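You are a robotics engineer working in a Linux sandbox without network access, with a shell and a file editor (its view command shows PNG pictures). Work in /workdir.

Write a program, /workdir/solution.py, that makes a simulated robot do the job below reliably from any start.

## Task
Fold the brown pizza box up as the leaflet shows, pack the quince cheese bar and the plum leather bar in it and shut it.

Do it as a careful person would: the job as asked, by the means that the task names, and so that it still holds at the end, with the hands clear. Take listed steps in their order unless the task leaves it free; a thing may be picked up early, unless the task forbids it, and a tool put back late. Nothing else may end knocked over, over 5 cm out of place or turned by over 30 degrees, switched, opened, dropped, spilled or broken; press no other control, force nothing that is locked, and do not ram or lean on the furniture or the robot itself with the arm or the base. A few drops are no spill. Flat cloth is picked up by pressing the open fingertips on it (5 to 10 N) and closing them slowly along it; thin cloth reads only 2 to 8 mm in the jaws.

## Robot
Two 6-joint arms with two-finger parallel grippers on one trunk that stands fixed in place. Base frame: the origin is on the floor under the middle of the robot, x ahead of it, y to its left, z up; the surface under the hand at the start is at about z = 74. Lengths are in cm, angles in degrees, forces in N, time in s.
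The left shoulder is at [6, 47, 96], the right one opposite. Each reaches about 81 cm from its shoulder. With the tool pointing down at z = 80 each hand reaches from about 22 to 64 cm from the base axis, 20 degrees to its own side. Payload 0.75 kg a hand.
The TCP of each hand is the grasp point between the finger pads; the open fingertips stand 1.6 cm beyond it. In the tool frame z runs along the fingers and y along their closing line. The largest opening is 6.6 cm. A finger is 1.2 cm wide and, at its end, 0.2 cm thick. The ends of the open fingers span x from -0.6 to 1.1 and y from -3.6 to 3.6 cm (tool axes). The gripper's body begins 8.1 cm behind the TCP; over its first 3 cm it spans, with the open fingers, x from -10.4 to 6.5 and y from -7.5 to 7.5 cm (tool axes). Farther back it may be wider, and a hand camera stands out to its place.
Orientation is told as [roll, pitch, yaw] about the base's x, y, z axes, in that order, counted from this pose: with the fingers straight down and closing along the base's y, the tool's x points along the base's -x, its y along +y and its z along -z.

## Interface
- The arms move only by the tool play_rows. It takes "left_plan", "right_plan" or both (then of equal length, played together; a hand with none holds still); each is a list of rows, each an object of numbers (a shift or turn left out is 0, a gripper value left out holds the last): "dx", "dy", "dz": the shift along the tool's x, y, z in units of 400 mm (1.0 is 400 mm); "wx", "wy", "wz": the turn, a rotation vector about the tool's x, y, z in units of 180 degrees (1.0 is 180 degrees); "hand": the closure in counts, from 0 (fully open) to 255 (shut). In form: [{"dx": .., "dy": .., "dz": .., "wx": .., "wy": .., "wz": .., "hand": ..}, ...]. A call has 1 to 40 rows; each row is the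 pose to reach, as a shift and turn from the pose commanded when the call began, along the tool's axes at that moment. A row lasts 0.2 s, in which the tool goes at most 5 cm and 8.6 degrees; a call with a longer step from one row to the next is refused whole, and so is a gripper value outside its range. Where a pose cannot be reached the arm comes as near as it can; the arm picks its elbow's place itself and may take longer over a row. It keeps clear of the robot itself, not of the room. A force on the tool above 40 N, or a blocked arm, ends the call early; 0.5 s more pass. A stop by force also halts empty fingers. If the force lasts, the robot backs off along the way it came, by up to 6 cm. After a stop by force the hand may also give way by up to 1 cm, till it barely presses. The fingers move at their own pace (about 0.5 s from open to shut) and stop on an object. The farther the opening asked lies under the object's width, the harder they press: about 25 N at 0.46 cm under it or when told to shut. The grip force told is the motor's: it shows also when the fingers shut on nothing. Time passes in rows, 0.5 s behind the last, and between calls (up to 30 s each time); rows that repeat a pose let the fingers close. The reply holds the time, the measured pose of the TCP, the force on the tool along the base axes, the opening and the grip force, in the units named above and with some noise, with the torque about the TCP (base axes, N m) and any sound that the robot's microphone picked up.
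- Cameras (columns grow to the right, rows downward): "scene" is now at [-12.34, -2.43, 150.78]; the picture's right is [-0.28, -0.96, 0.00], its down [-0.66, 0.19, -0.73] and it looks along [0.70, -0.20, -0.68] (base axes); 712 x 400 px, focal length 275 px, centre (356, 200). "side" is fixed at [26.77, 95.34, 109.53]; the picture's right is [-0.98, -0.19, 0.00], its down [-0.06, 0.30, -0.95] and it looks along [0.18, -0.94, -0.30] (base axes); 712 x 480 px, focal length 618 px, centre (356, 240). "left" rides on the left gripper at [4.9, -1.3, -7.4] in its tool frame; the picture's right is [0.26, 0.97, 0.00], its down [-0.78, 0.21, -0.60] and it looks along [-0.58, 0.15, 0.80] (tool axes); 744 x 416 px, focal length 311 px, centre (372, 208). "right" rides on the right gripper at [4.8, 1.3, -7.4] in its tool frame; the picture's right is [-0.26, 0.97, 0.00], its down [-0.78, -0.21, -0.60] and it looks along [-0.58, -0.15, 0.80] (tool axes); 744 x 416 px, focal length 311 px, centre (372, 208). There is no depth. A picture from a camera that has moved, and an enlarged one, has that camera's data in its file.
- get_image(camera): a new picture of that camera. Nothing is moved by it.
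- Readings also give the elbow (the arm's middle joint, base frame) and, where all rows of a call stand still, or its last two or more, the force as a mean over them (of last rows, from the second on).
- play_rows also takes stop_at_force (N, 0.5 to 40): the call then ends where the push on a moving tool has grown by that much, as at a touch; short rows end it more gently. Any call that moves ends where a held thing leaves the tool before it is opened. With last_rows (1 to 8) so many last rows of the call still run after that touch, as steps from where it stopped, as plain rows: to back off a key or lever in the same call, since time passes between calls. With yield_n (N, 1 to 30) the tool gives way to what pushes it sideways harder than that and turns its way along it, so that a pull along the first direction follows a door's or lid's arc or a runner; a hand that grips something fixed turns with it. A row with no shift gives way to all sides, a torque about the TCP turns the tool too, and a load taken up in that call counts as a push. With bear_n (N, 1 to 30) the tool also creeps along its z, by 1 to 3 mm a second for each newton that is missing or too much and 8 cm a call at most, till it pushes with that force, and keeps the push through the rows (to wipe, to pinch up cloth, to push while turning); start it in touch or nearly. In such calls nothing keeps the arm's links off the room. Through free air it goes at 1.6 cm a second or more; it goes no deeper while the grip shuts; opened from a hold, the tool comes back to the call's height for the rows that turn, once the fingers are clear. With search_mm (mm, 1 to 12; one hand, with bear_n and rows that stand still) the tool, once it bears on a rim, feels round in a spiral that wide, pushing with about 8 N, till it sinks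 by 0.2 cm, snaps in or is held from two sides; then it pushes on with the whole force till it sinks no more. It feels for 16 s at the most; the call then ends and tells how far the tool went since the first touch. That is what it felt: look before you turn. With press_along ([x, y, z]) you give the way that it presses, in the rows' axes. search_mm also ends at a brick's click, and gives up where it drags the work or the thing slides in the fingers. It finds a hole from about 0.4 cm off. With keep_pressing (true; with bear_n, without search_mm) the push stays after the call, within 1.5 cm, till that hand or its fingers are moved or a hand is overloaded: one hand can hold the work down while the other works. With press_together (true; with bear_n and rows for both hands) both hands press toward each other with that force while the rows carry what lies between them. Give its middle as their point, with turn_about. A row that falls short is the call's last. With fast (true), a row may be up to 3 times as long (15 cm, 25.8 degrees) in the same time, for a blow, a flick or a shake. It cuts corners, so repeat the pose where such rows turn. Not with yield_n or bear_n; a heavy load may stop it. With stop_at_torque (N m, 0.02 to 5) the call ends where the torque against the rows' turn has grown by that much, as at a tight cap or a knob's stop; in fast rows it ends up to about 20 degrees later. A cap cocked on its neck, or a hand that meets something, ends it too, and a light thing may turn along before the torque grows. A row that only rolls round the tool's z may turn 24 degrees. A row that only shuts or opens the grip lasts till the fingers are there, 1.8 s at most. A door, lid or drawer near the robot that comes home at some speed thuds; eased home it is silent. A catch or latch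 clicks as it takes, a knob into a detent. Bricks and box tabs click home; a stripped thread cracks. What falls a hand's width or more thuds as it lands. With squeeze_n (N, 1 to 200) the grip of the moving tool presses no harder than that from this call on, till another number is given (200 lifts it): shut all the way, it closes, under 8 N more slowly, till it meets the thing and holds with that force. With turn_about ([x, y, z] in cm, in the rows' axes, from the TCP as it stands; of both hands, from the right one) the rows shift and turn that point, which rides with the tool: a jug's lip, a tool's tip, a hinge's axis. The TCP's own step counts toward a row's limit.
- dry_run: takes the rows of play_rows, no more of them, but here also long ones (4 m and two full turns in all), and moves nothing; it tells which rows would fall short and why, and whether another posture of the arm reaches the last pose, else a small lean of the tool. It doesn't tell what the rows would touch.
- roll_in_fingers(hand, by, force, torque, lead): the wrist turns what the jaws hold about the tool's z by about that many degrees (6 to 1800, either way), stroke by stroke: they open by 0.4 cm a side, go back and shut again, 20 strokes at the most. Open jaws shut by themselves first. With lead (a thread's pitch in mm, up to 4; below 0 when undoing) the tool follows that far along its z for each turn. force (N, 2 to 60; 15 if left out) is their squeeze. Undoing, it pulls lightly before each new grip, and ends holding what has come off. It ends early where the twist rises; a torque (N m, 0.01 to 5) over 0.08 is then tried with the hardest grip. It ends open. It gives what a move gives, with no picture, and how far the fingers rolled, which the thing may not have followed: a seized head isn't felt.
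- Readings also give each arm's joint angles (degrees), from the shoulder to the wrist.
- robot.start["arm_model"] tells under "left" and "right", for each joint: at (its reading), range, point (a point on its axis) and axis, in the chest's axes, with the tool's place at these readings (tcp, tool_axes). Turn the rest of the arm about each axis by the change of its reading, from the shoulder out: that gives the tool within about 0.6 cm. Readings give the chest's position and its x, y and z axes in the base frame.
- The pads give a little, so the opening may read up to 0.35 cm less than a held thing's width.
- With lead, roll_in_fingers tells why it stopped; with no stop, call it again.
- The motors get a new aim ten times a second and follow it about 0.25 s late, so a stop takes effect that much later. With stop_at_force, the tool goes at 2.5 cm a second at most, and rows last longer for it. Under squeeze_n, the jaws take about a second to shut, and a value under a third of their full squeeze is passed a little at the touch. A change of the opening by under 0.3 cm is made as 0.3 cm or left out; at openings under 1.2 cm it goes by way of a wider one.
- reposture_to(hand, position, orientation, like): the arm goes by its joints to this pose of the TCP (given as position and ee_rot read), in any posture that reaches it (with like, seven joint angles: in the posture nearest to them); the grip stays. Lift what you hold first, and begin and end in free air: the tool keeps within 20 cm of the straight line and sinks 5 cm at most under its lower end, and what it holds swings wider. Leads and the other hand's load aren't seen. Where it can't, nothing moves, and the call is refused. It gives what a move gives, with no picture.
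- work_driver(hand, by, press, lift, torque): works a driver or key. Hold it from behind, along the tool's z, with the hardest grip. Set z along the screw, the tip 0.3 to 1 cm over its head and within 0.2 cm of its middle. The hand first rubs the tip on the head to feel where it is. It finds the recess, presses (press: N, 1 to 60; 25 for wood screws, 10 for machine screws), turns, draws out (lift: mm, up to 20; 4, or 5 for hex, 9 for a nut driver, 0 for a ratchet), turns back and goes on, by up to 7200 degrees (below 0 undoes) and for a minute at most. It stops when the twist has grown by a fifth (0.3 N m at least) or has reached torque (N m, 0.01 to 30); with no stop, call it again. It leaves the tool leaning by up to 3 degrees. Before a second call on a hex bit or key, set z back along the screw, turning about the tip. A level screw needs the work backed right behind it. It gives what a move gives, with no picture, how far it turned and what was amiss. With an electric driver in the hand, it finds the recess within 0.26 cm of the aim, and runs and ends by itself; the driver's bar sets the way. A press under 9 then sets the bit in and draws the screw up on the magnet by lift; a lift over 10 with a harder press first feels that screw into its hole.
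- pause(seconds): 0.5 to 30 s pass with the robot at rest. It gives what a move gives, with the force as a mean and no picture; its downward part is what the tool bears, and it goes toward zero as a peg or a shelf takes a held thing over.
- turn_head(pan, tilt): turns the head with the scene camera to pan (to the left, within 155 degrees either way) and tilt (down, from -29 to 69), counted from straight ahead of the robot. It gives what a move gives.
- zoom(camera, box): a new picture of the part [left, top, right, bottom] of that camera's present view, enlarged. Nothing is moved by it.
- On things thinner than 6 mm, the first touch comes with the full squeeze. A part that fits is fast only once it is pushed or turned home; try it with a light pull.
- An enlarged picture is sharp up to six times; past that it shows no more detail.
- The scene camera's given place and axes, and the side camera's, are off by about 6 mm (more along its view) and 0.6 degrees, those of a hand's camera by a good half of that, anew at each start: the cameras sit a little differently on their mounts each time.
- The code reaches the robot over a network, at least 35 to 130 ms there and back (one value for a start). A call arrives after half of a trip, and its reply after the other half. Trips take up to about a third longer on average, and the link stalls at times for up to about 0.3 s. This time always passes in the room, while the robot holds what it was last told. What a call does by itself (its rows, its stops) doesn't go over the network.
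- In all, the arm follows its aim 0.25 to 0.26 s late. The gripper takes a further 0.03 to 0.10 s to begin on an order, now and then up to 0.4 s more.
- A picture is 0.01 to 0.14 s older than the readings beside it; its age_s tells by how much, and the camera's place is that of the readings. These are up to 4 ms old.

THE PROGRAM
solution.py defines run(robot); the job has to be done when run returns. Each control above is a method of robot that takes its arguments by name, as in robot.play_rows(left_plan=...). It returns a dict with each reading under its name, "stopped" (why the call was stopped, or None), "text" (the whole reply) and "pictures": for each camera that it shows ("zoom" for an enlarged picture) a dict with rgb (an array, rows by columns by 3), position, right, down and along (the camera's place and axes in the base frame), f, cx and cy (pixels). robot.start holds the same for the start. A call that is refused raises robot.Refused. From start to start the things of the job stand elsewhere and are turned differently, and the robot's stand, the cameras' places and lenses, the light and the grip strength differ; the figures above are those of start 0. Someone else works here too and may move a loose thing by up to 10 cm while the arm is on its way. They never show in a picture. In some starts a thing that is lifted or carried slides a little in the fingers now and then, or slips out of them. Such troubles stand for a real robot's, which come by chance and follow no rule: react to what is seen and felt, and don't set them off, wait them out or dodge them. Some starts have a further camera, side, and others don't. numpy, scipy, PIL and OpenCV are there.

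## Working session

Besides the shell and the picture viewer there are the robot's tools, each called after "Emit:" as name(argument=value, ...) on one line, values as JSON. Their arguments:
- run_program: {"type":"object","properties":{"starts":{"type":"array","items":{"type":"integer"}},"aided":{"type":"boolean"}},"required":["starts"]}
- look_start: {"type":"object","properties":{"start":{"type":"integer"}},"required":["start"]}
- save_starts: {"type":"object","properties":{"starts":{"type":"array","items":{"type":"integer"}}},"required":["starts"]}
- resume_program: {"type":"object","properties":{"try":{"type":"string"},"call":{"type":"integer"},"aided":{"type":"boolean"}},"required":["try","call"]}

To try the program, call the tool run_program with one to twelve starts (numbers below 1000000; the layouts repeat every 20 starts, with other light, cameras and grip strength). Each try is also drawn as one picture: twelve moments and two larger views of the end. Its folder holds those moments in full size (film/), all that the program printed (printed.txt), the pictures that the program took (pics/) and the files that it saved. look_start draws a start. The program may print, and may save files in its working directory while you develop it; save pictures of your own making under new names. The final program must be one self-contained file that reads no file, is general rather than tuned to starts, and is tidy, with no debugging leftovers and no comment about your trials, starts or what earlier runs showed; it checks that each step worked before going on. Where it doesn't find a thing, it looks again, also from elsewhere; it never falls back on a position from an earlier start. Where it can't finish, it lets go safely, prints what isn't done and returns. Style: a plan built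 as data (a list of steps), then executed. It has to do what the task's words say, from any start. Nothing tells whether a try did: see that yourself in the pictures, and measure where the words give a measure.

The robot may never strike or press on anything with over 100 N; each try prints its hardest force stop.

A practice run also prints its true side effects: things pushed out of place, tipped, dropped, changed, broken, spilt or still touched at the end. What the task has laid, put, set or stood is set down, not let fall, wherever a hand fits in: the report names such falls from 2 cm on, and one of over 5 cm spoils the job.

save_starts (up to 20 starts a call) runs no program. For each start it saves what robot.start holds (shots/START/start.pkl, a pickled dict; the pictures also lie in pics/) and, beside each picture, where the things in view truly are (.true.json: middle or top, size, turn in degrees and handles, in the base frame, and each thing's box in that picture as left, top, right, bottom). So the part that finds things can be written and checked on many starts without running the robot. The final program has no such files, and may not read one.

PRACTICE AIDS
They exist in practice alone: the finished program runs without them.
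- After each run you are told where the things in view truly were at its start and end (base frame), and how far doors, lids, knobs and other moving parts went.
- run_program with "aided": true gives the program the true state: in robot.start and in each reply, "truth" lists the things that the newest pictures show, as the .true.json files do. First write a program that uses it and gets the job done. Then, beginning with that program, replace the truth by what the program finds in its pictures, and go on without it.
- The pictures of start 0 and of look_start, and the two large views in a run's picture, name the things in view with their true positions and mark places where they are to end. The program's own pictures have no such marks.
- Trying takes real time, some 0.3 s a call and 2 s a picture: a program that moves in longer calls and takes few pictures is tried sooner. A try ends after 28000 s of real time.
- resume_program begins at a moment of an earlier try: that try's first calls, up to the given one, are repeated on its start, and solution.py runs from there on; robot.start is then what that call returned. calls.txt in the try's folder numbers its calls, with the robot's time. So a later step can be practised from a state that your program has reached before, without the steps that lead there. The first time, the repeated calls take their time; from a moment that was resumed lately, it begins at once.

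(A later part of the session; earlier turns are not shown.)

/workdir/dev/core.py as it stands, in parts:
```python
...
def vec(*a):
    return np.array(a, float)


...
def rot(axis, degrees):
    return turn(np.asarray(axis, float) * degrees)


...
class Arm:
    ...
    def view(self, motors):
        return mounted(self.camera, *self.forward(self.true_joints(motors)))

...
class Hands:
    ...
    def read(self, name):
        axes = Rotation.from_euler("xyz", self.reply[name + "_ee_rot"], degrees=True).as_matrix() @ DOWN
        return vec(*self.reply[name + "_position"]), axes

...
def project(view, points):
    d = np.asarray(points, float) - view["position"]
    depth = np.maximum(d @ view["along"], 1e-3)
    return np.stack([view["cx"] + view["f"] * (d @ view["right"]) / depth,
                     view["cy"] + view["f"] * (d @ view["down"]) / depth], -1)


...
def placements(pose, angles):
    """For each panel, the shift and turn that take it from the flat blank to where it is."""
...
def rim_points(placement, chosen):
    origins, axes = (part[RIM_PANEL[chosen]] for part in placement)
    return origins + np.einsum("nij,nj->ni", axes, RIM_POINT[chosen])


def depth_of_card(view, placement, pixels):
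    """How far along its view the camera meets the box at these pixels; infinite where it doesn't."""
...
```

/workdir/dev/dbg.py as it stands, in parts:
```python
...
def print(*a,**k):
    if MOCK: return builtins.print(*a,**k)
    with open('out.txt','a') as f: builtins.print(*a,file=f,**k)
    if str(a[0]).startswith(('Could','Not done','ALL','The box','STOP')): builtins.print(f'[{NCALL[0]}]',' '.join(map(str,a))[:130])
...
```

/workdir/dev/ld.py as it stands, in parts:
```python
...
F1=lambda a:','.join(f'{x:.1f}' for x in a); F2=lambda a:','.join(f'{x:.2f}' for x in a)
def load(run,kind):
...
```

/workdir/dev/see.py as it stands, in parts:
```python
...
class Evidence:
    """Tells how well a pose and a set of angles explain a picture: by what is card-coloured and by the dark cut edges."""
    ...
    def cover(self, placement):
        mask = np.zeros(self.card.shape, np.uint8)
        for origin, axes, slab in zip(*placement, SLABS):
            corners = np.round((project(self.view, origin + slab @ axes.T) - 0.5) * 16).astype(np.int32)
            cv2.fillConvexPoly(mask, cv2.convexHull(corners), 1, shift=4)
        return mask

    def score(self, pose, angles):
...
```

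```bash
cd /workdir; cat dev/t_look.py dev/ld.py dev/t_hand.py dev/mock.py dev/o.sh dev/ed.py; ls runs | tail -8
```

```text
exec(open('/workdir/dev/ld.py').read())
from multiprocessing import Pool
AB=lambda n:''.join(w[0] for w in n.split()).upper().replace('FS','FaS')
def one(e):
    t0=time.time(); tp,ta,fresh=e['truth']; A={p:(e['angles'][p] if p in e['unsure'] else ta.get(p,e['angles'][p])) for p in PANELS}
    pose,ang,n,fit=measure_box(e['view'],e['pose'],A,e['unsure'])
    bad=np.abs((pose-tp)/(.3,.3,.7)).max()>1; s=''
    for p in PANELS:
        if p in ta and (p in e['unsure'] or abs(ang[p]-ta[p])>2.5):
            s+=f" {AB(p)}{'' if p in fresh else '~'}={ta[p]:.0f}{ang[p]-ta[p]:+.0f}/{fit[p]-ta[p]:+.0f}"; bad|=abs(ang[p]-ta[p])>2.5
    return bad,f"{e['run'][-7:].replace('start','')} {e['n']} {n} {F2(pose-tp)}{s}",time.time()-t0,pose-tp
if __name__=='__main__':
    L=[e for r in sys.argv[2:] for e in load(r,'look') if e['truth']]
    with Pool(2) as P: R=P.map(one,L)
    for b,s,t,d in R:
        if b or sys.argv[1]=='all': print('*' if b else ' ',s)
    D=np.array([r[3] for r in R]); print(len(R),'bad',sum(r[0] for r in R),'time',np.mean([r[2] for r in R]),'mean',D.mean(0),'sd',D.std(0))
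import pickle,sys,glob,time
exec(open('/workdir/dev/core.py').read()); exec(open('/workdir/dev/see.py').read())
np.set_printoptions(precision=2,suppress=True,linewidth=200)
F1=lambda a:','.join(f'{x:.1f}' for x in a); F2=lambda a:','.join(f'{x:.2f}' for x in a)
def load(run,kind):
    out=[]; d=f'/workdir/runs/{run}'; L=pickle.load(open(d+'/log.pkl','rb'))
    calls=[int(l.split()[0]) for l in open(d+'/calls.txt') if l.split()[-1] in('get_image','zoom')]
    files=sorted([f for f in glob.glob(d+'/pics/*.png') if not f.split('/')[-1].startswith('000')],key=lambda f:int(f.split('/')[-1].split('_')[0]))
    F=dict(zip(calls[::-1],files[::-1]))
    for e in L:
        if e['kind']==kind:
            e['run']=run
            if 'view' in e:
                if e['n'] not in F: continue
                e['view']['rgb']=cv2.imread(F[e['n']])[...,::-1].copy(); e['file']=F[e['n']]
            out.append(e)
    return out
exec(open('/workdir/dev/ld.py').read())
for run in sys.argv[1:]:
    print(run)
    for e in load(run,'hand'):
        pose,ang,fresh=e['truth']; A=dict(e['angles'],**ang)
        x,info,n=fit_outline(e['view'],pose,A,[0.02,0.02,0.5,0.2,0.2,0.05],(0.8,0.8,0.6),(25,12,6,4,4))
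        sd=np.sqrt(np.diag(np.linalg.inv(info)))
        print(' ',e['n'],e['name'][0],n,'xy',F2(x[6:8]),'z',F2(x[2:3]),'yaw',F1(x[8:]),'tilt',F1(x[3:5]),'sd',F2(sd[[6,7,2]]))
"""Runs solution.py against a kinematic stand-in, to catch reach errors and typos."""
import sys,os,pickle,numpy as np,io,contextlib
G={}; exec(compile(open('/workdir/solution.py').read(),'solution.py','exec'),G)
from scipy.spatial.transform import Rotation as Ro
os.chdir('/workdir/tmp')
from scipy.spatial import cKDTree
def box(x0,x1,y0,y1,z0,z1,d=1.2):
    return np.stack(np.meshgrid(*[np.linspace(a,b,max(2,int((b-a)/d)+2)) for a,b in((x0,x1),(y0,y1),(z0,z1))]),-1).reshape(-1,3)
HULL=np.concatenate([box(-3.4,1.1,-7.5,7.5,-12.7,-9.7),box(-10.8,-6,-2.1,2.1,-16,-12.6),box(4.2,6.1,-2.2,2.2,-11,-9),box(-2.5,2.5,-2.5,2.5,-23,-12)])+G['TIP']
def hull(p,R,w):
    f=np.array([(x*(0.5+0.27*d),s*(w/2+k*d),-d) for s in(1,-1) for x in(1,-1) for k in(0.09,0.42) for d in np.arange(0,9,0.7)])+G['TIP']
    return p+np.r_[HULL,f]@R.T
class Mock:
    class Refused(Exception): pass
    def __init__(s):
        s.start=pickle.load(open(f'/workdir/shots/{S}/start.pkl','rb')); s.r=dict(s.start,text='',stopped=None); s.arms={n:G['Arm'](n) for n in('left','right')}; s.cmd={}
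        for n in s.arms: s.cmd[n]=(np.array(s.r[n+'_position']),Ro.from_euler('xyz',s.r[n+'_ee_rot'],degrees=True).as_matrix()@G['DOWN'])
    def put(s,n):
        a=s.arms[n]; q=a.inverse(*s.cmd[n],np.delete(s.r[n+'_joint angles'],2))
        if G['margin'](q)<0: print('MOCK:',STEP[0],'command out of reach',n,s.cmd[n][0]); return
        q=q+G['DROOP']*a.load(q); p,R=a.forward(q)
        s.r[n+'_position']=list(p); s.r[n+'_ee_rot']=list(Ro.from_matrix(R@G['DOWN'].T).as_euler('xyz',degrees=True)); s.r[n+'_joint angles']=list(np.insert(q,2,0))
    def play_rows(s,**k):
        s.n=getattr(s,'n',0)+1; worst=99
        for n in s.arms:
            o='left' if n=='right' else 'right'; tree=cKDTree(hull(*s.cmd[o],s.r[o+'_opening']))
            if n+'_plan' in k:
                p0,R0=s.cmd[n]; pp,RR=p0,R0; assert len(k[n+'_plan'])<=40
                for r in k[n+'_plan']:
                    p=p0+R0@np.array([r.get(a,0) for a in('dx','dy','dz')])*40; R=R0@Ro.from_rotvec(np.array([r.get(a,0) for a in('wx','wy','wz')])*np.pi).as_matrix()
                    d,w=np.linalg.norm(p-pp),np.degrees(Ro.from_matrix(RR.T@R).magnitude())
                    if d>5 or w>8.6: print('MOCK: row too long',n,d,w,p)
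                    pp,RR=p,R; s.cmd[n]=(p,R); s.put(n)
                    if 'hand' in r: s.r[n+'_opening']=round(6.6*(1-r['hand']/255),2)
                    b=p+np.array([(a,b,-9.6) for a,b in((-10.4,0),(6.5,0),(0,7.5),(0,-7.5))])@R.T
                    if b[:,2].min()<74.5 or (b[:,0]+.4*np.maximum(0,b[:,2]-83)).min()<17.8: print('MOCK:',STEP[0],'body low/near',n,p.round(1),b.min(0).round(1))
                    if o+'_plan' not in k and np.linalg.norm(p-s.cmd[o][0])<30: worst=min(worst,tree.query(hull(p,R,s.r[n+'_opening']))[0].min())
                    if JOB and JOB[0].room is not None and G['on_map'](JOB[0].room,b-0.2*(b[:,2:]-74)*G['X']).min()<-0.5: print('MOCK:',STEP[0],'leaflet',n,p.round(1))
                    if abs(s.r[n+'_joint angles'][5])<8: print('MOCK:',STEP[0],'wrist straight',n,p.round(1))
        if worst<1.5: print(f'MOCK: {STEP[0]} hands {worst:.1f} apart in play {s.n}')
        return dict(s.r)
    def reposture_to(s,hand,position,orientation,like):
        s.cmd[hand]=(np.array(position),Ro.from_euler('xyz',orientation,degrees=True).as_matrix()@G['DOWN']); s.r[hand+'_joint angles']=like; s.put(hand); return dict(s.r)
    def get_image(s,camera): return dict(s.r,pictures={camera:s.start['pictures'].get(camera,s.start['pictures']['scene'])})
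    def zoom(s,camera,box): return dict(s.r,pictures={'zoom':s.start['pictures'].get(camera,s.start['pictures']['scene'])})
    def pause(s,**k): return dict(s.r)
    turn_head=pause
G['MOCK']=True; STEP=['']; JOB=[]; Job=G['Job']; vec=G['vec']; rng=np.random.default_rng(int(os.environ.get('SEED',0))); JIT=float(os.environ.get('JIT',0))
class Any(float):
    def __sub__(s,o): return s
    __add__=__sub__
    def __abs__(s): return 0.0
    def __lt__(s,o): return True
    __gt__=__lt__
G['Hands'].opening=lambda h,n:Any(1)
def mark(job,step): STEP[0]=step.what[:22]; JOB[:]=[job]
G['mark']=mark
def find_box(job):
    import json,glob
    T={}
    for f in glob.glob(f'/workdir/shots/{S}/pics/*.true.json'):
        for t in json.load(open(f))['things']: T[t['name']]=t
    for n in G['PARK']: job.hands.reposture(n,*G['PARK'][n])
    job.scene=job.hands.picture('scene'); b=T['brown pizza box']; job.pose=vec(*b['centre'][:2],b['yaw']); FB(job,job.scene)
    w=job.scene['rgb'].astype(float); P=G['ground'](G['MAP_FROM'],G['MAP_CELL'],G['MAP_SIZE']); br=G['sample'](G['brightness'](w),G['project'](job.scene,P))
    import cv2
    white=(br>0.75*np.percentile(br[job.room<0],95))&(job.room<0)&(P[...,0]>45); white=cv2.morphologyEx(white.astype(np.uint8),cv2.MORPH_OPEN,np.ones((4,4),np.uint8))
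    hull=cv2.fillConvexPoly(white*0,cv2.convexHull(cv2.findNonZero(white)),1)>0; job.room=G['distance_to'](hull)-G['distance_to'](~hull)
    job.table|=(P[...,0]>50)&(P[...,0]<72)&~hull&job.table[60][None]
FB=Job.find_bars; Job.find_bars=lambda job,view=None:None
def calibrate(job):
    for n in job.hands.arms:
        for p in job.viewpoints(n,10): job.hands.swing(**{n:p})
        job.park(n)
    job.calibrated=True
G['PLAN'][0]=G['PLAN'][0]._replace(act=find_box); G['PLAN'][1]=G['PLAN'][1]._replace(act=calibrate)
G['search_bar0']=G['search_bar']; G['search_bar']=lambda v,n,m,r,c:(m,1) if r<20 else G['search_bar0'](v,n,m,r,c)
def wrap(name,after):
    f=getattr(Job,name)
    def g(job,*a): f(job,*a); after(job,*a)
    setattr(Job,name,g)
def carried(job,n,t,c): job.bars[n]=t; print('INFO',n[0],t.round(0))
wrap('carry',carried); wrap('seat_tabs',lambda job:setattr(job,'locked',True))
def jit(job,t): job.pose=t+JIT*[l for p,l in G['STATIONS'].values() if (p==t).all() or 1 and np.allclose(p,t)][0]*rng.choice([-.98,.98],3)
wrap('drag',jit); wrap('shift',jit)
Job.look=lambda job:job.unsure.clear()
for S in map(int,sys.argv[1:] or [0]):
    buf=io.StringIO(); JOB.clear()
    try:
        with contextlib.redirect_stdout(buf): m=Mock(); G['_run'](m)
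    except BaseException as e:
        import traceback; print('\n'.join([l[:200] for l in traceback.format_exc().split('\n') if '~~' not in l and '^^' not in l][-8:]))
    L=buf.getvalue().split('\n'); seen=set(); M=[]
    for l in L:
        if l.startswith(('MOCK','Could','Not done')) and l[:36] not in seen: seen.add(l[:36]); M.append('   '+l[:130])
    print(S,'plays',m.n,*[l[5:] for l in L if l.startswith('INFO')][:-2],'ok' if 'packed and shut' in L[-2] else 'FAILED'); print(*M[:8],sep='\n',end='\n' if M else '')
#!/bin/sh
# o.sh try from to : compact log
awk -v a=$2 -v b=$3 'match($0,/\[[0-9]+\]/){n=substr($0,RSTART+1,RLENGTH-2)+0} n>=a&&n<=b' /workdir/runs/$1/out.txt | grep -v '^    [lr] ' | sed -e 's/stopped in row/row/' -e 's/  */ /g' -e "${4:-}" | cut -c1-${W:-150}
class E:
    def __init__(s,f): s.f='/workdir/dev/'+f+'.py'; s.s=open(s.f).read()
    def rep(s,a,b):
        assert s.s.count(a)>=1,'missing: '+a
        s.s=s.s.replace(a,b); s.save(); return s
    def cut(s,a,b,new):
        i=s.s.index(a); j=s.s.index(b,i+1) if b else len(s.s); s.s=s.s[:i]+new+s.s[j:]; s.save(); return s
    def save(s): open(s.f,'w').write(s.s)
057_start0
058_start0
059_start0
060_start0
061_start10
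061_start2
061_start3
061_start7
```

```bash
cd /workdir; export OMP_NUM_THREADS=1 OPENBLAS_NUM_THREADS=1; time python3 dev/t_look.py bad 061_start10 061_start2 061_start3 061_start7; ls runs/061_start10/pics | head -80 | tr '\n' ' '
```

```text
* 10 112 215 0.07,0.07,0.07 FaS~=26-10/-2
* 10 125 256 0.08,0.06,0.06 FaS~=35-15/-3
* 10 135 266 0.06,0.10,0.10 FaS~=35-8/-2
* 10 151 183 0.12,0.07,0.15 FaS~=65-58/-54
* 10 165 177 0.13,0.07,0.06 FaS~=76-80/-77
* 10 193 197 0.09,0.10,0.14 FaS~=87-95/-97 FFE=-16+12/+20 FBE=-16+17/+26
* 10 216 273 0.02,0.19,0.01 FFE=-16-3/+1 NS=24+0/+0
* 10 251 323 0.09,0.16,0.17 NS=70-10/-5
* 10 385 329 0.11,0.10,0.17 IW=14-3/-1 FFE=92+1/+0 NFE=92+1/+1
* 10 398 245 0.10,0.07,0.19 FW=0-3/-3 WT=0+101/+101 IW=14+90/+90
* _2 112 231 0.01,0.14,-0.08 FaS~=25-8/-1
* _2 125 266 0.00,0.12,-0.19 FaS~=34-13/-2
* _2 139 182 0.04,0.12,-0.14 FaS~=64-56/-52
* _2 152 173 0.04,0.09,-0.12 FaS~=75-78/-76
* _2 179 192 0.02,0.14,-0.11 FaS~=87-95/-97 FFE=-16+13/+21 FBE=-16+14/+21
* _2 229 336 0.01,0.17,-0.02 NS~=66-7/-7
* _2 239 337 0.00,0.16,-0.02 NS~=66-6/-1
* _2 328 312 0.01,0.12,0.01 IW=0-3/-2
* _2 339 336 0.01,0.15,-0.02 IW=15-5/-2
* _2 362 311 -0.00,0.14,-0.15 IW=15-5/-2 FFE=78+0/+0 FBE=92+8/+8 NFE=77+1/+1
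* _2 386 315 -0.00,0.13,-0.10 IW=15-5/-2 FFE=92-0/+1 FBE=92+8/+8 NFE=92-0/-0
* _2 400 233 0.03,0.10,-0.04 FW=0-4/-3 WT=0+102/+102 IW=15+87/+87
* _3 121 221 0.06,0.04,0.11 FaS~=26-8/-2
* _3 134 263 0.02,0.01,-0.01 FaS~=34-12/-2
* _3 143 268 0.05,0.04,0.07 FaS~=34-8/-3
* _3 157 187 0.09,0.04,0.05 FaS~=43-23/-17
* _3 171 201 0.07,0.05,0.12 FaS~=15-5/-1
* _3 180 228 0.08,0.05,0.13 FaS~=15-5/-1
* _3 195 235 0.08,0.06,0.17 FaS~=15-5/-2 FFE=0-1/+2 FBE=-0-2/+2
* _3 204 282 0.10,0.12,0.20 FaS~=15-4/-0
* _3 240 286 0.05,0.10,0.15 FaS~=20-4/-0 NS=35-0/+0
* _3 254 230 0.07,0.12,0.15 FaS~=26-5/-1 NS=67-7/+1
* _3 264 245 0.10,0.11,0.24 FaS~=26-8/-3 NS=67-5/+0
* _3 275 269 0.08,0.10,0.14 FaS~=23-5/+0 NS=79-1/+2
* _3 291 271 0.10,0.10,0.17 FaS~=23-4/+1 NS=84-0/+1 NFE=-10-0/-0 NBE=-10-0/+1
* _3 300 318 0.10,0.09,0.13 FaS~=23-7/-2
* _3 321 314 0.11,0.06,0.15 FaS~=23-6/-3 FBE=1-6/+2 NBE=78+0/+0
* _3 344 303 0.13,0.07,0.22 FaS~=23-7/-3 FBE=1-4/+2 NBE=92+1/+1
* _3 359 300 0.12,0.08,0.15 FaS~=23-7/-3 FBE=1-5/+2
* _3 375 302 0.14,0.08,0.28 FaS~=23-7/-3 FBE=1-5/+2
82 bad 40 time 0.6759005407007729 mean [0.04 0.09 0.05] sd [0.05 0.06 0.11]
000_left.json 000_left.png 000_right.json 000_right.png 000_scene.json 000_scene.png 000_side.json 000_side.png 004_scene.json 004_scene.png 005_zoom.json 005_zoom.png 008_left.json 008_left.png 010_left.json 010_left.png 012_left.json 012_left.png 014_left.json 014_left.png 017_left.json 017_left.png 019_left.json 019_left.png 021_left.json 021_left.png 023_left.json 023_left.png 026_left.json 026_left.png 028_left.json 028_left.png 034_right.json 034_right.png 036_right.json 036_right.png 038_right.json 038_right.png 041_right.json 041_right.png 043_right.json 043_right.png 045_right.json 045_right.png 047_right.json 047_right.png 050_right.json 050_right.png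 053_right.json 053_right.png 055_right.json 055_right.png 058_zoom.json 058_zoom.png 059_scene.json 059_scene.png 060_zoom.json 060_zoom.png 068_right.json 068_right.png 077_zoom.json 077_zoom.png 078_scene.json 078_scene.png 091_zoom.json 091_zoom.png 099_left.json 099_left.png 112_left.json 112_left.png 124_left.json 124_left.png 134_zoom.json 134_zoom.png 141_left.json 141_left.png 149_zoom.json 149_zoom.png 161_zoom.json 161_zoom.png 
real	0m29.534s
user	0m56.297s
sys	0m0.355s
```

```bash
cd /workdir; export OMP_NUM_THREADS=1 OPENBLAS_NUM_THREADS=1; cat > dev/t_ov.py <<'EOF'
exec(open('/workdir/dev/ld.py').read())
def overlay(view,pose,A,k=2,col=(0,255,0),im=None):
    im=cv2.resize(view['rgb'],None,fx=k,fy=k,interpolation=cv2.INTER_CUBIC) if im is None else im
    pl=placements(pose,A); P=rim_points(pl,slice(None)); q=project(view,P); d=(P-view['position'])@view['along']
    for p in q[depth_of_card(view,pl,q)>d-0.15]: cv2.circle(im,tuple(int(a) for a in np.round(p*k)),1,col,-1)
    return im
def crop(view,pose,A,im,k=2):
    q=project(view,rim_points(placements(pose,A),slice(None)))*k; a=np.maximum(q.min(0)-30,0).astype(int); b=(q.max(0)+30).astype(int)
    return im[a[1]:b[1],a[0]:b[0]]
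if __name__=='__main__':
    out=[]
    for s in sys.argv[1:]:
        run,n=s.split(':'); e=[e for e in load(run,'look') if e['n']==int(n)][0]; tp,ta,_=e['truth']; A=dict(e['angles'],**ta)
        im=crop(e['view'],tp,A,overlay(e['view'],tp,A)); out.append(cv2.resize(im,(1000,int(im.shape[0]*1000/im.shape[1])),interpolation=cv2.INTER_AREA))
    cv2.imwrite('/workdir/tmp/ov.png',np.concatenate(out)[...,::-1])
EOF
python3 dev/t_ov.py 061_start10:125 061_start10:165
```

```text
(no output)
```

View /workdir/tmp/ov.png

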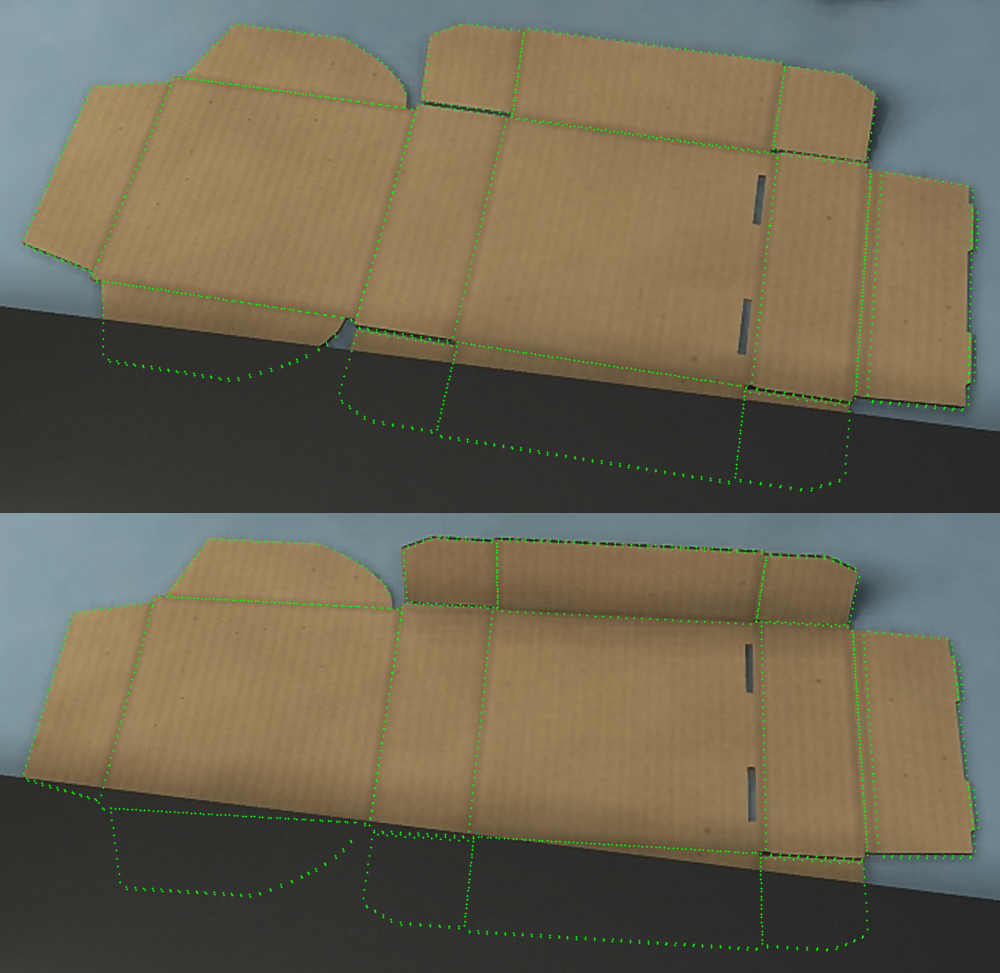

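```bash
cd /workdir; export OMP_NUM_THREADS=1 OPENBLAS_NUM_THREADS=1; cat > tmp/a.py <<'EOF'
exec(open('/workdir/dev/ld.py').read())
L={e['n']:e for e in load('061_start10','look')}
for n in (125,151,165,193):
    e=L[n]; tp,ta,_=e['truth']; A=dict(e['angles'],**ta); ev=Evidence(e['view'])
    an=np.arange(0,101,7.)
    tot=np.array([ev.score(tp,{**A,'far side':a}) for a in an])
    d=((vec(*tp[:2],74)-e['view']['position'])@e['view']['along']/e['view']['f'])
    ar=np.array([d**2*np.vdot(ev.card,ev.cover(placements(tp,{**A,'far side':a}))) for a in an])
    print(n,A['far side'],d); print(' area',F1(ar-ar.max())); print(' line',F1(tot-ar-(tot-ar).max()))
e=L[165]; ev=Evidence(e['view']); print(e['view']['rgb'].shape)
im=np.concatenate([e['view']['rgb'][:220],np.repeat((ev.card[:220,:,None]*127+128).astype(np.uint8),3,2),np.repeat((ev.lines[:220,:,None]*255).astype(np.uint8),3,2)])
cv2.imwrite('tmp/ov.png',im[...,::-1])
EOF
python3 tmp/a.py
```

```text
125 35.2 0.09199121891790528
 area -24.7,-15.0,-7.1,-1.2,0.0,-0.2,-0.2,-0.0,-0.5,-6.2,-14.5,-24.8,-37.2,-51.2,-66.9
 line 0.0,-3.1,-6.4,-9.8,-13.7,-16.7,-19.5,-22.4,-26.6,-29.7,-32.4,-34.9,-36.9,-38.5,-39.4
151 64.6 0.09256509722371994
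 area -12.2,-2.5,-1.6,-6.6,-10.6,-12.5,-12.3,-10.8,-6.7,-0.4,0.0,-10.4,-23.0,-37.4,-53.4
 line 0.0,-2.7,-5.5,-8.3,-11.1,-13.8,-16.6,-19.4,-23.7,-23.3,-29.5,-32.3,-34.3,-35.9,-36.6
165 75.9 0.0930623753811219
 area -3.2,-10.5,-18.1,-24.2,-28.3,-30.4,-30.3,-28.5,-24.4,-18.0,-9.4,0.0,-9.3,-24.0,-40.0
 line 0.0,-2.3,-4.7,-7.2,-9.6,-12.2,-14.8,-17.4,-21.7,-25.1,-27.9,-23.9,-32.7,-34.1,-35.0
193 86.7 0.09339053961977356
 area -18.5,-23.6,-29.4,-34.4,-38.4,-41.0,-41.7,-40.7,-37.5,-31.8,-24.3,-14.7,-3.0,0.0,-15.0
 line 0.0,-2.3,-4.9,-7.4,-10.0,-12.7,-15.4,-18.2,-22.4,-25.8,-29.3,-32.6,-33.1,-37.2,-38.8
(400, 712, 3)
```

View /workdir/tmp/ov.png

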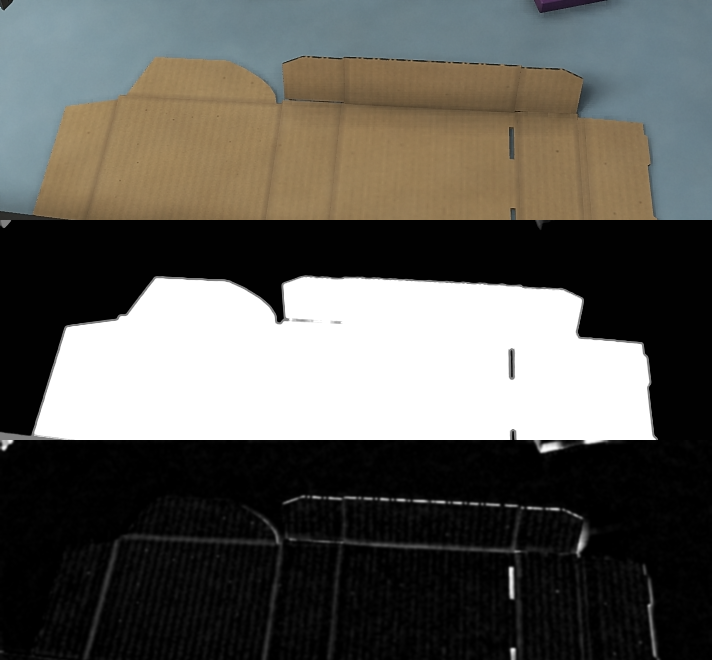

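```bash
cd /workdir; export OMP_NUM_THREADS=1 OPENBLAS_NUM_THREADS=1; python3 - <<'EOF'
import sys; sys.path.insert(0,'/workdir/dev'); from ed import E
E('see').rep("area = (depth.mean() / self.view[\"f\"]) ** 2 * float(np.vdot(self.card, self.cover(placement)))",
"area = ((placement[0][0] - self.view[\"position\"]) @ self.view[\"along\"] / self.view[\"f\"]) ** 2 * float(np.vdot(self.card, self.cover(placement)))")
EOF
time python3 dev/t_look.py bad 061_start10 061_start2 061_start3 061_start7
```

```text
* 10 112 215 0.07,0.07,0.07 FaS~=26-8/-2
* 10 125 256 0.08,0.06,0.06 FaS~=35-13/-3
* 10 135 266 0.06,0.10,0.10 FaS~=35-8/-2
* 10 151 207 0.12,0.07,0.15 FaS~=65+3/+2
* 10 216 273 0.02,0.19,0.01 FFE=-16-3/+1 NS=24+0/+0
* 10 251 323 0.09,0.16,0.17 NS=70-10/-5
* 10 398 242 0.10,0.07,0.19 FW=0-3/-3 WT=0+2/+2 IW=14+86/+86
* _2 112 231 0.01,0.14,-0.08 FaS~=25-7/-1
* _2 125 267 0.00,0.12,-0.19 FaS~=34-12/-2
* _2 229 336 0.01,0.17,-0.02 NS~=66-7/-7
* _2 239 337 -0.00,0.16,-0.02 NS~=66-6/-1
* _2 251 344 -0.01,0.15,-0.00 NS~=79-19/-17
* _2 339 336 0.01,0.15,-0.02 IW=15-5/-2
* _2 362 311 -0.00,0.14,-0.16 IW=15-4/-2 FFE=78-1/+0 FBE=92+8/+8 NFE=77+1/+1
* _2 386 315 -0.00,0.13,-0.10 IW=15-4/-2 FFE=92-0/+1 FBE=92+8/+8 NFE=92-0/-0
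* _2 400 233 0.03,0.10,-0.04 FW=0-4/-3 WT=0+100/+100 IW=15+89/+89
* _3 121 221 0.06,0.04,0.11 FaS~=26-7/-2
* _3 134 280 0.02,-0.00,-0.01 FaS~=34+14/+12
* _3 143 268 0.05,0.04,0.07 FaS~=34-6/-3
* _3 157 213 0.09,0.03,0.05 FaS~=43+6/+8
* _3 171 201 0.07,0.05,0.12 FaS~=15-4/-1
* _3 180 229 0.08,0.05,0.13 FaS~=15-4/-1
* _3 195 234 0.08,0.06,0.16 FaS~=15-3/-2 FFE=0-1/+2 FBE=-0-3/+2
* _3 240 289 0.05,0.10,0.14 FaS~=20+3/+0 NS=35-0/+0
* _3 254 231 0.06,0.12,0.15 NS=67-7/+1
* _3 264 246 0.10,0.11,0.24 FaS~=26-6/-3 NS=67-5/+0
* _3 291 275 0.10,0.10,0.17 FaS~=23+3/+1 NS=84-0/+1 NFE=-10-0/-0 NBE=-10-0/+1
* _3 300 318 0.10,0.09,0.13 FaS~=23-6/-2
* _3 321 314 0.11,0.06,0.15 FaS~=23-3/-3 FBE=1-5/+2 NBE=78+0/+0
* _3 344 303 0.13,0.07,0.22 FaS~=23-3/-3 FBE=1-5/+2 NBE=92+1/+1
* _3 359 300 0.12,0.08,0.15 FBE=1-6/+2
* _3 375 302 0.14,0.08,0.28 FaS~=23-4/-3 FBE=1-5/+2
82 bad 32 time 0.6498092936306465 mean [0.04 0.09 0.05] sd [0.05 0.06 0.11]
real	0m27.996s
user	0m54.017s
sys	0m0.252s
```

```bash
cd /workdir; export OMP_NUM_THREADS=1 OPENBLAS_NUM_THREADS=1; cat > tmp/a.py <<'EOF'
exec(open('/workdir/dev/t_ov.py').read().split("if __name__")[0])
out=[]
for run,n in (('061_start2',229),('061_start2',251),('061_start10',251)):
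    e=[e for e in load(run,'look') if e['n']==n][0]; tp,ta,_=e['truth']; A=dict(e['angles'],**ta); ev=Evidence(e['view'])
    an=np.arange(50,95,3.)
    tot=np.array([ev.score(tp,{**A,'near side':a}) for a in an])
    d=((vec(*tp[:2],74)-e['view']['position'])@e['view']['along']/e['view']['f'])
    ar=np.array([d**2*np.vdot(ev.card,ev.cover(placements(tp,{**A,'near side':a}))) for a in an])
    print(n,A['near side'],F1(an)); print(' area',F1(ar-ar.max())); print(' line',F1(tot-ar-(tot-ar).max()))
    P=tp[:2]+np.array([(-12,-17),(-5,17),(-12,17),(-5,-17)])@rot(Z,tp[2])[:2,:2].T; q=project(e['view'],np.c_[P,[76]*4])*3; a=np.maximum(q.min(0),0).astype(int); b=q.max(0).astype(int)
    for im in (cv2.resize(e['view']['rgb'],None,fx=3,fy=3,interpolation=cv2.INTER_CUBIC),overlay(e['view'],tp,A,3)):
        im=im[a[1]:b[1],a[0]:b[0]]; out.append(cv2.resize(im,(1100,int(im.shape[0]*1100/im.shape[1])),interpolation=cv2.INTER_AREA))
cv2.imwrite('tmp/ov.png',np.concatenate(out[:4])[...,::-1])
EOF
python3 tmp/a.py
```

```text
229 66.3 50.0,53.0,56.0,59.0,62.0,65.0,68.0,71.0,74.0,77.0,80.0,83.0,86.0,89.0,92.0
 area -26.0,-16.2,-6.6,-0.7,-0.4,-0.3,-0.2,-0.1,-0.1,-0.1,-0.0,-0.0,-0.0,-0.0,0.0
 line -12.1,-12.1,-9.7,0.0,-6.5,-4.2,-9.2,-10.1,-11.5,-11.8,-11.9,-11.7,-10.6,-10.0,-9.7
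251 78.6 50.0,53.0,56.0,59.0,62.0,65.0,68.0,71.0,74.0,77.0,80.0,83.0,86.0,89.0,92.0
 area -29.4,-19.7,-9.8,-0.9,-0.4,-0.2,-0.1,-0.1,-0.1,-0.1,-0.1,-0.1,-0.0,-0.0,0.0
 line -9.9,-9.8,-9.2,0.0,-3.3,-8.7,-9.3,-9.5,-9.2,-1.5,-6.5,-7.7,-7.2,-7.5,-7.7
251 69.6 50.0,53.0,56.0,59.0,62.0,65.0,68.0,71.0,74.0,77.0,80.0,83.0,86.0,89.0,92.0
 area -33.5,-23.2,-12.9,-2.6,-1.9,-1.5,-1.1,-0.8,-0.6,-0.4,-0.3,-0.2,-0.2,-0.1,0.0
 line -8.1,-8.2,-7.9,-2.3,0.0,-5.6,-5.5,-0.7,-5.6,-6.6,-7.4,-7.4,-7.4,-7.2,-7.0
```

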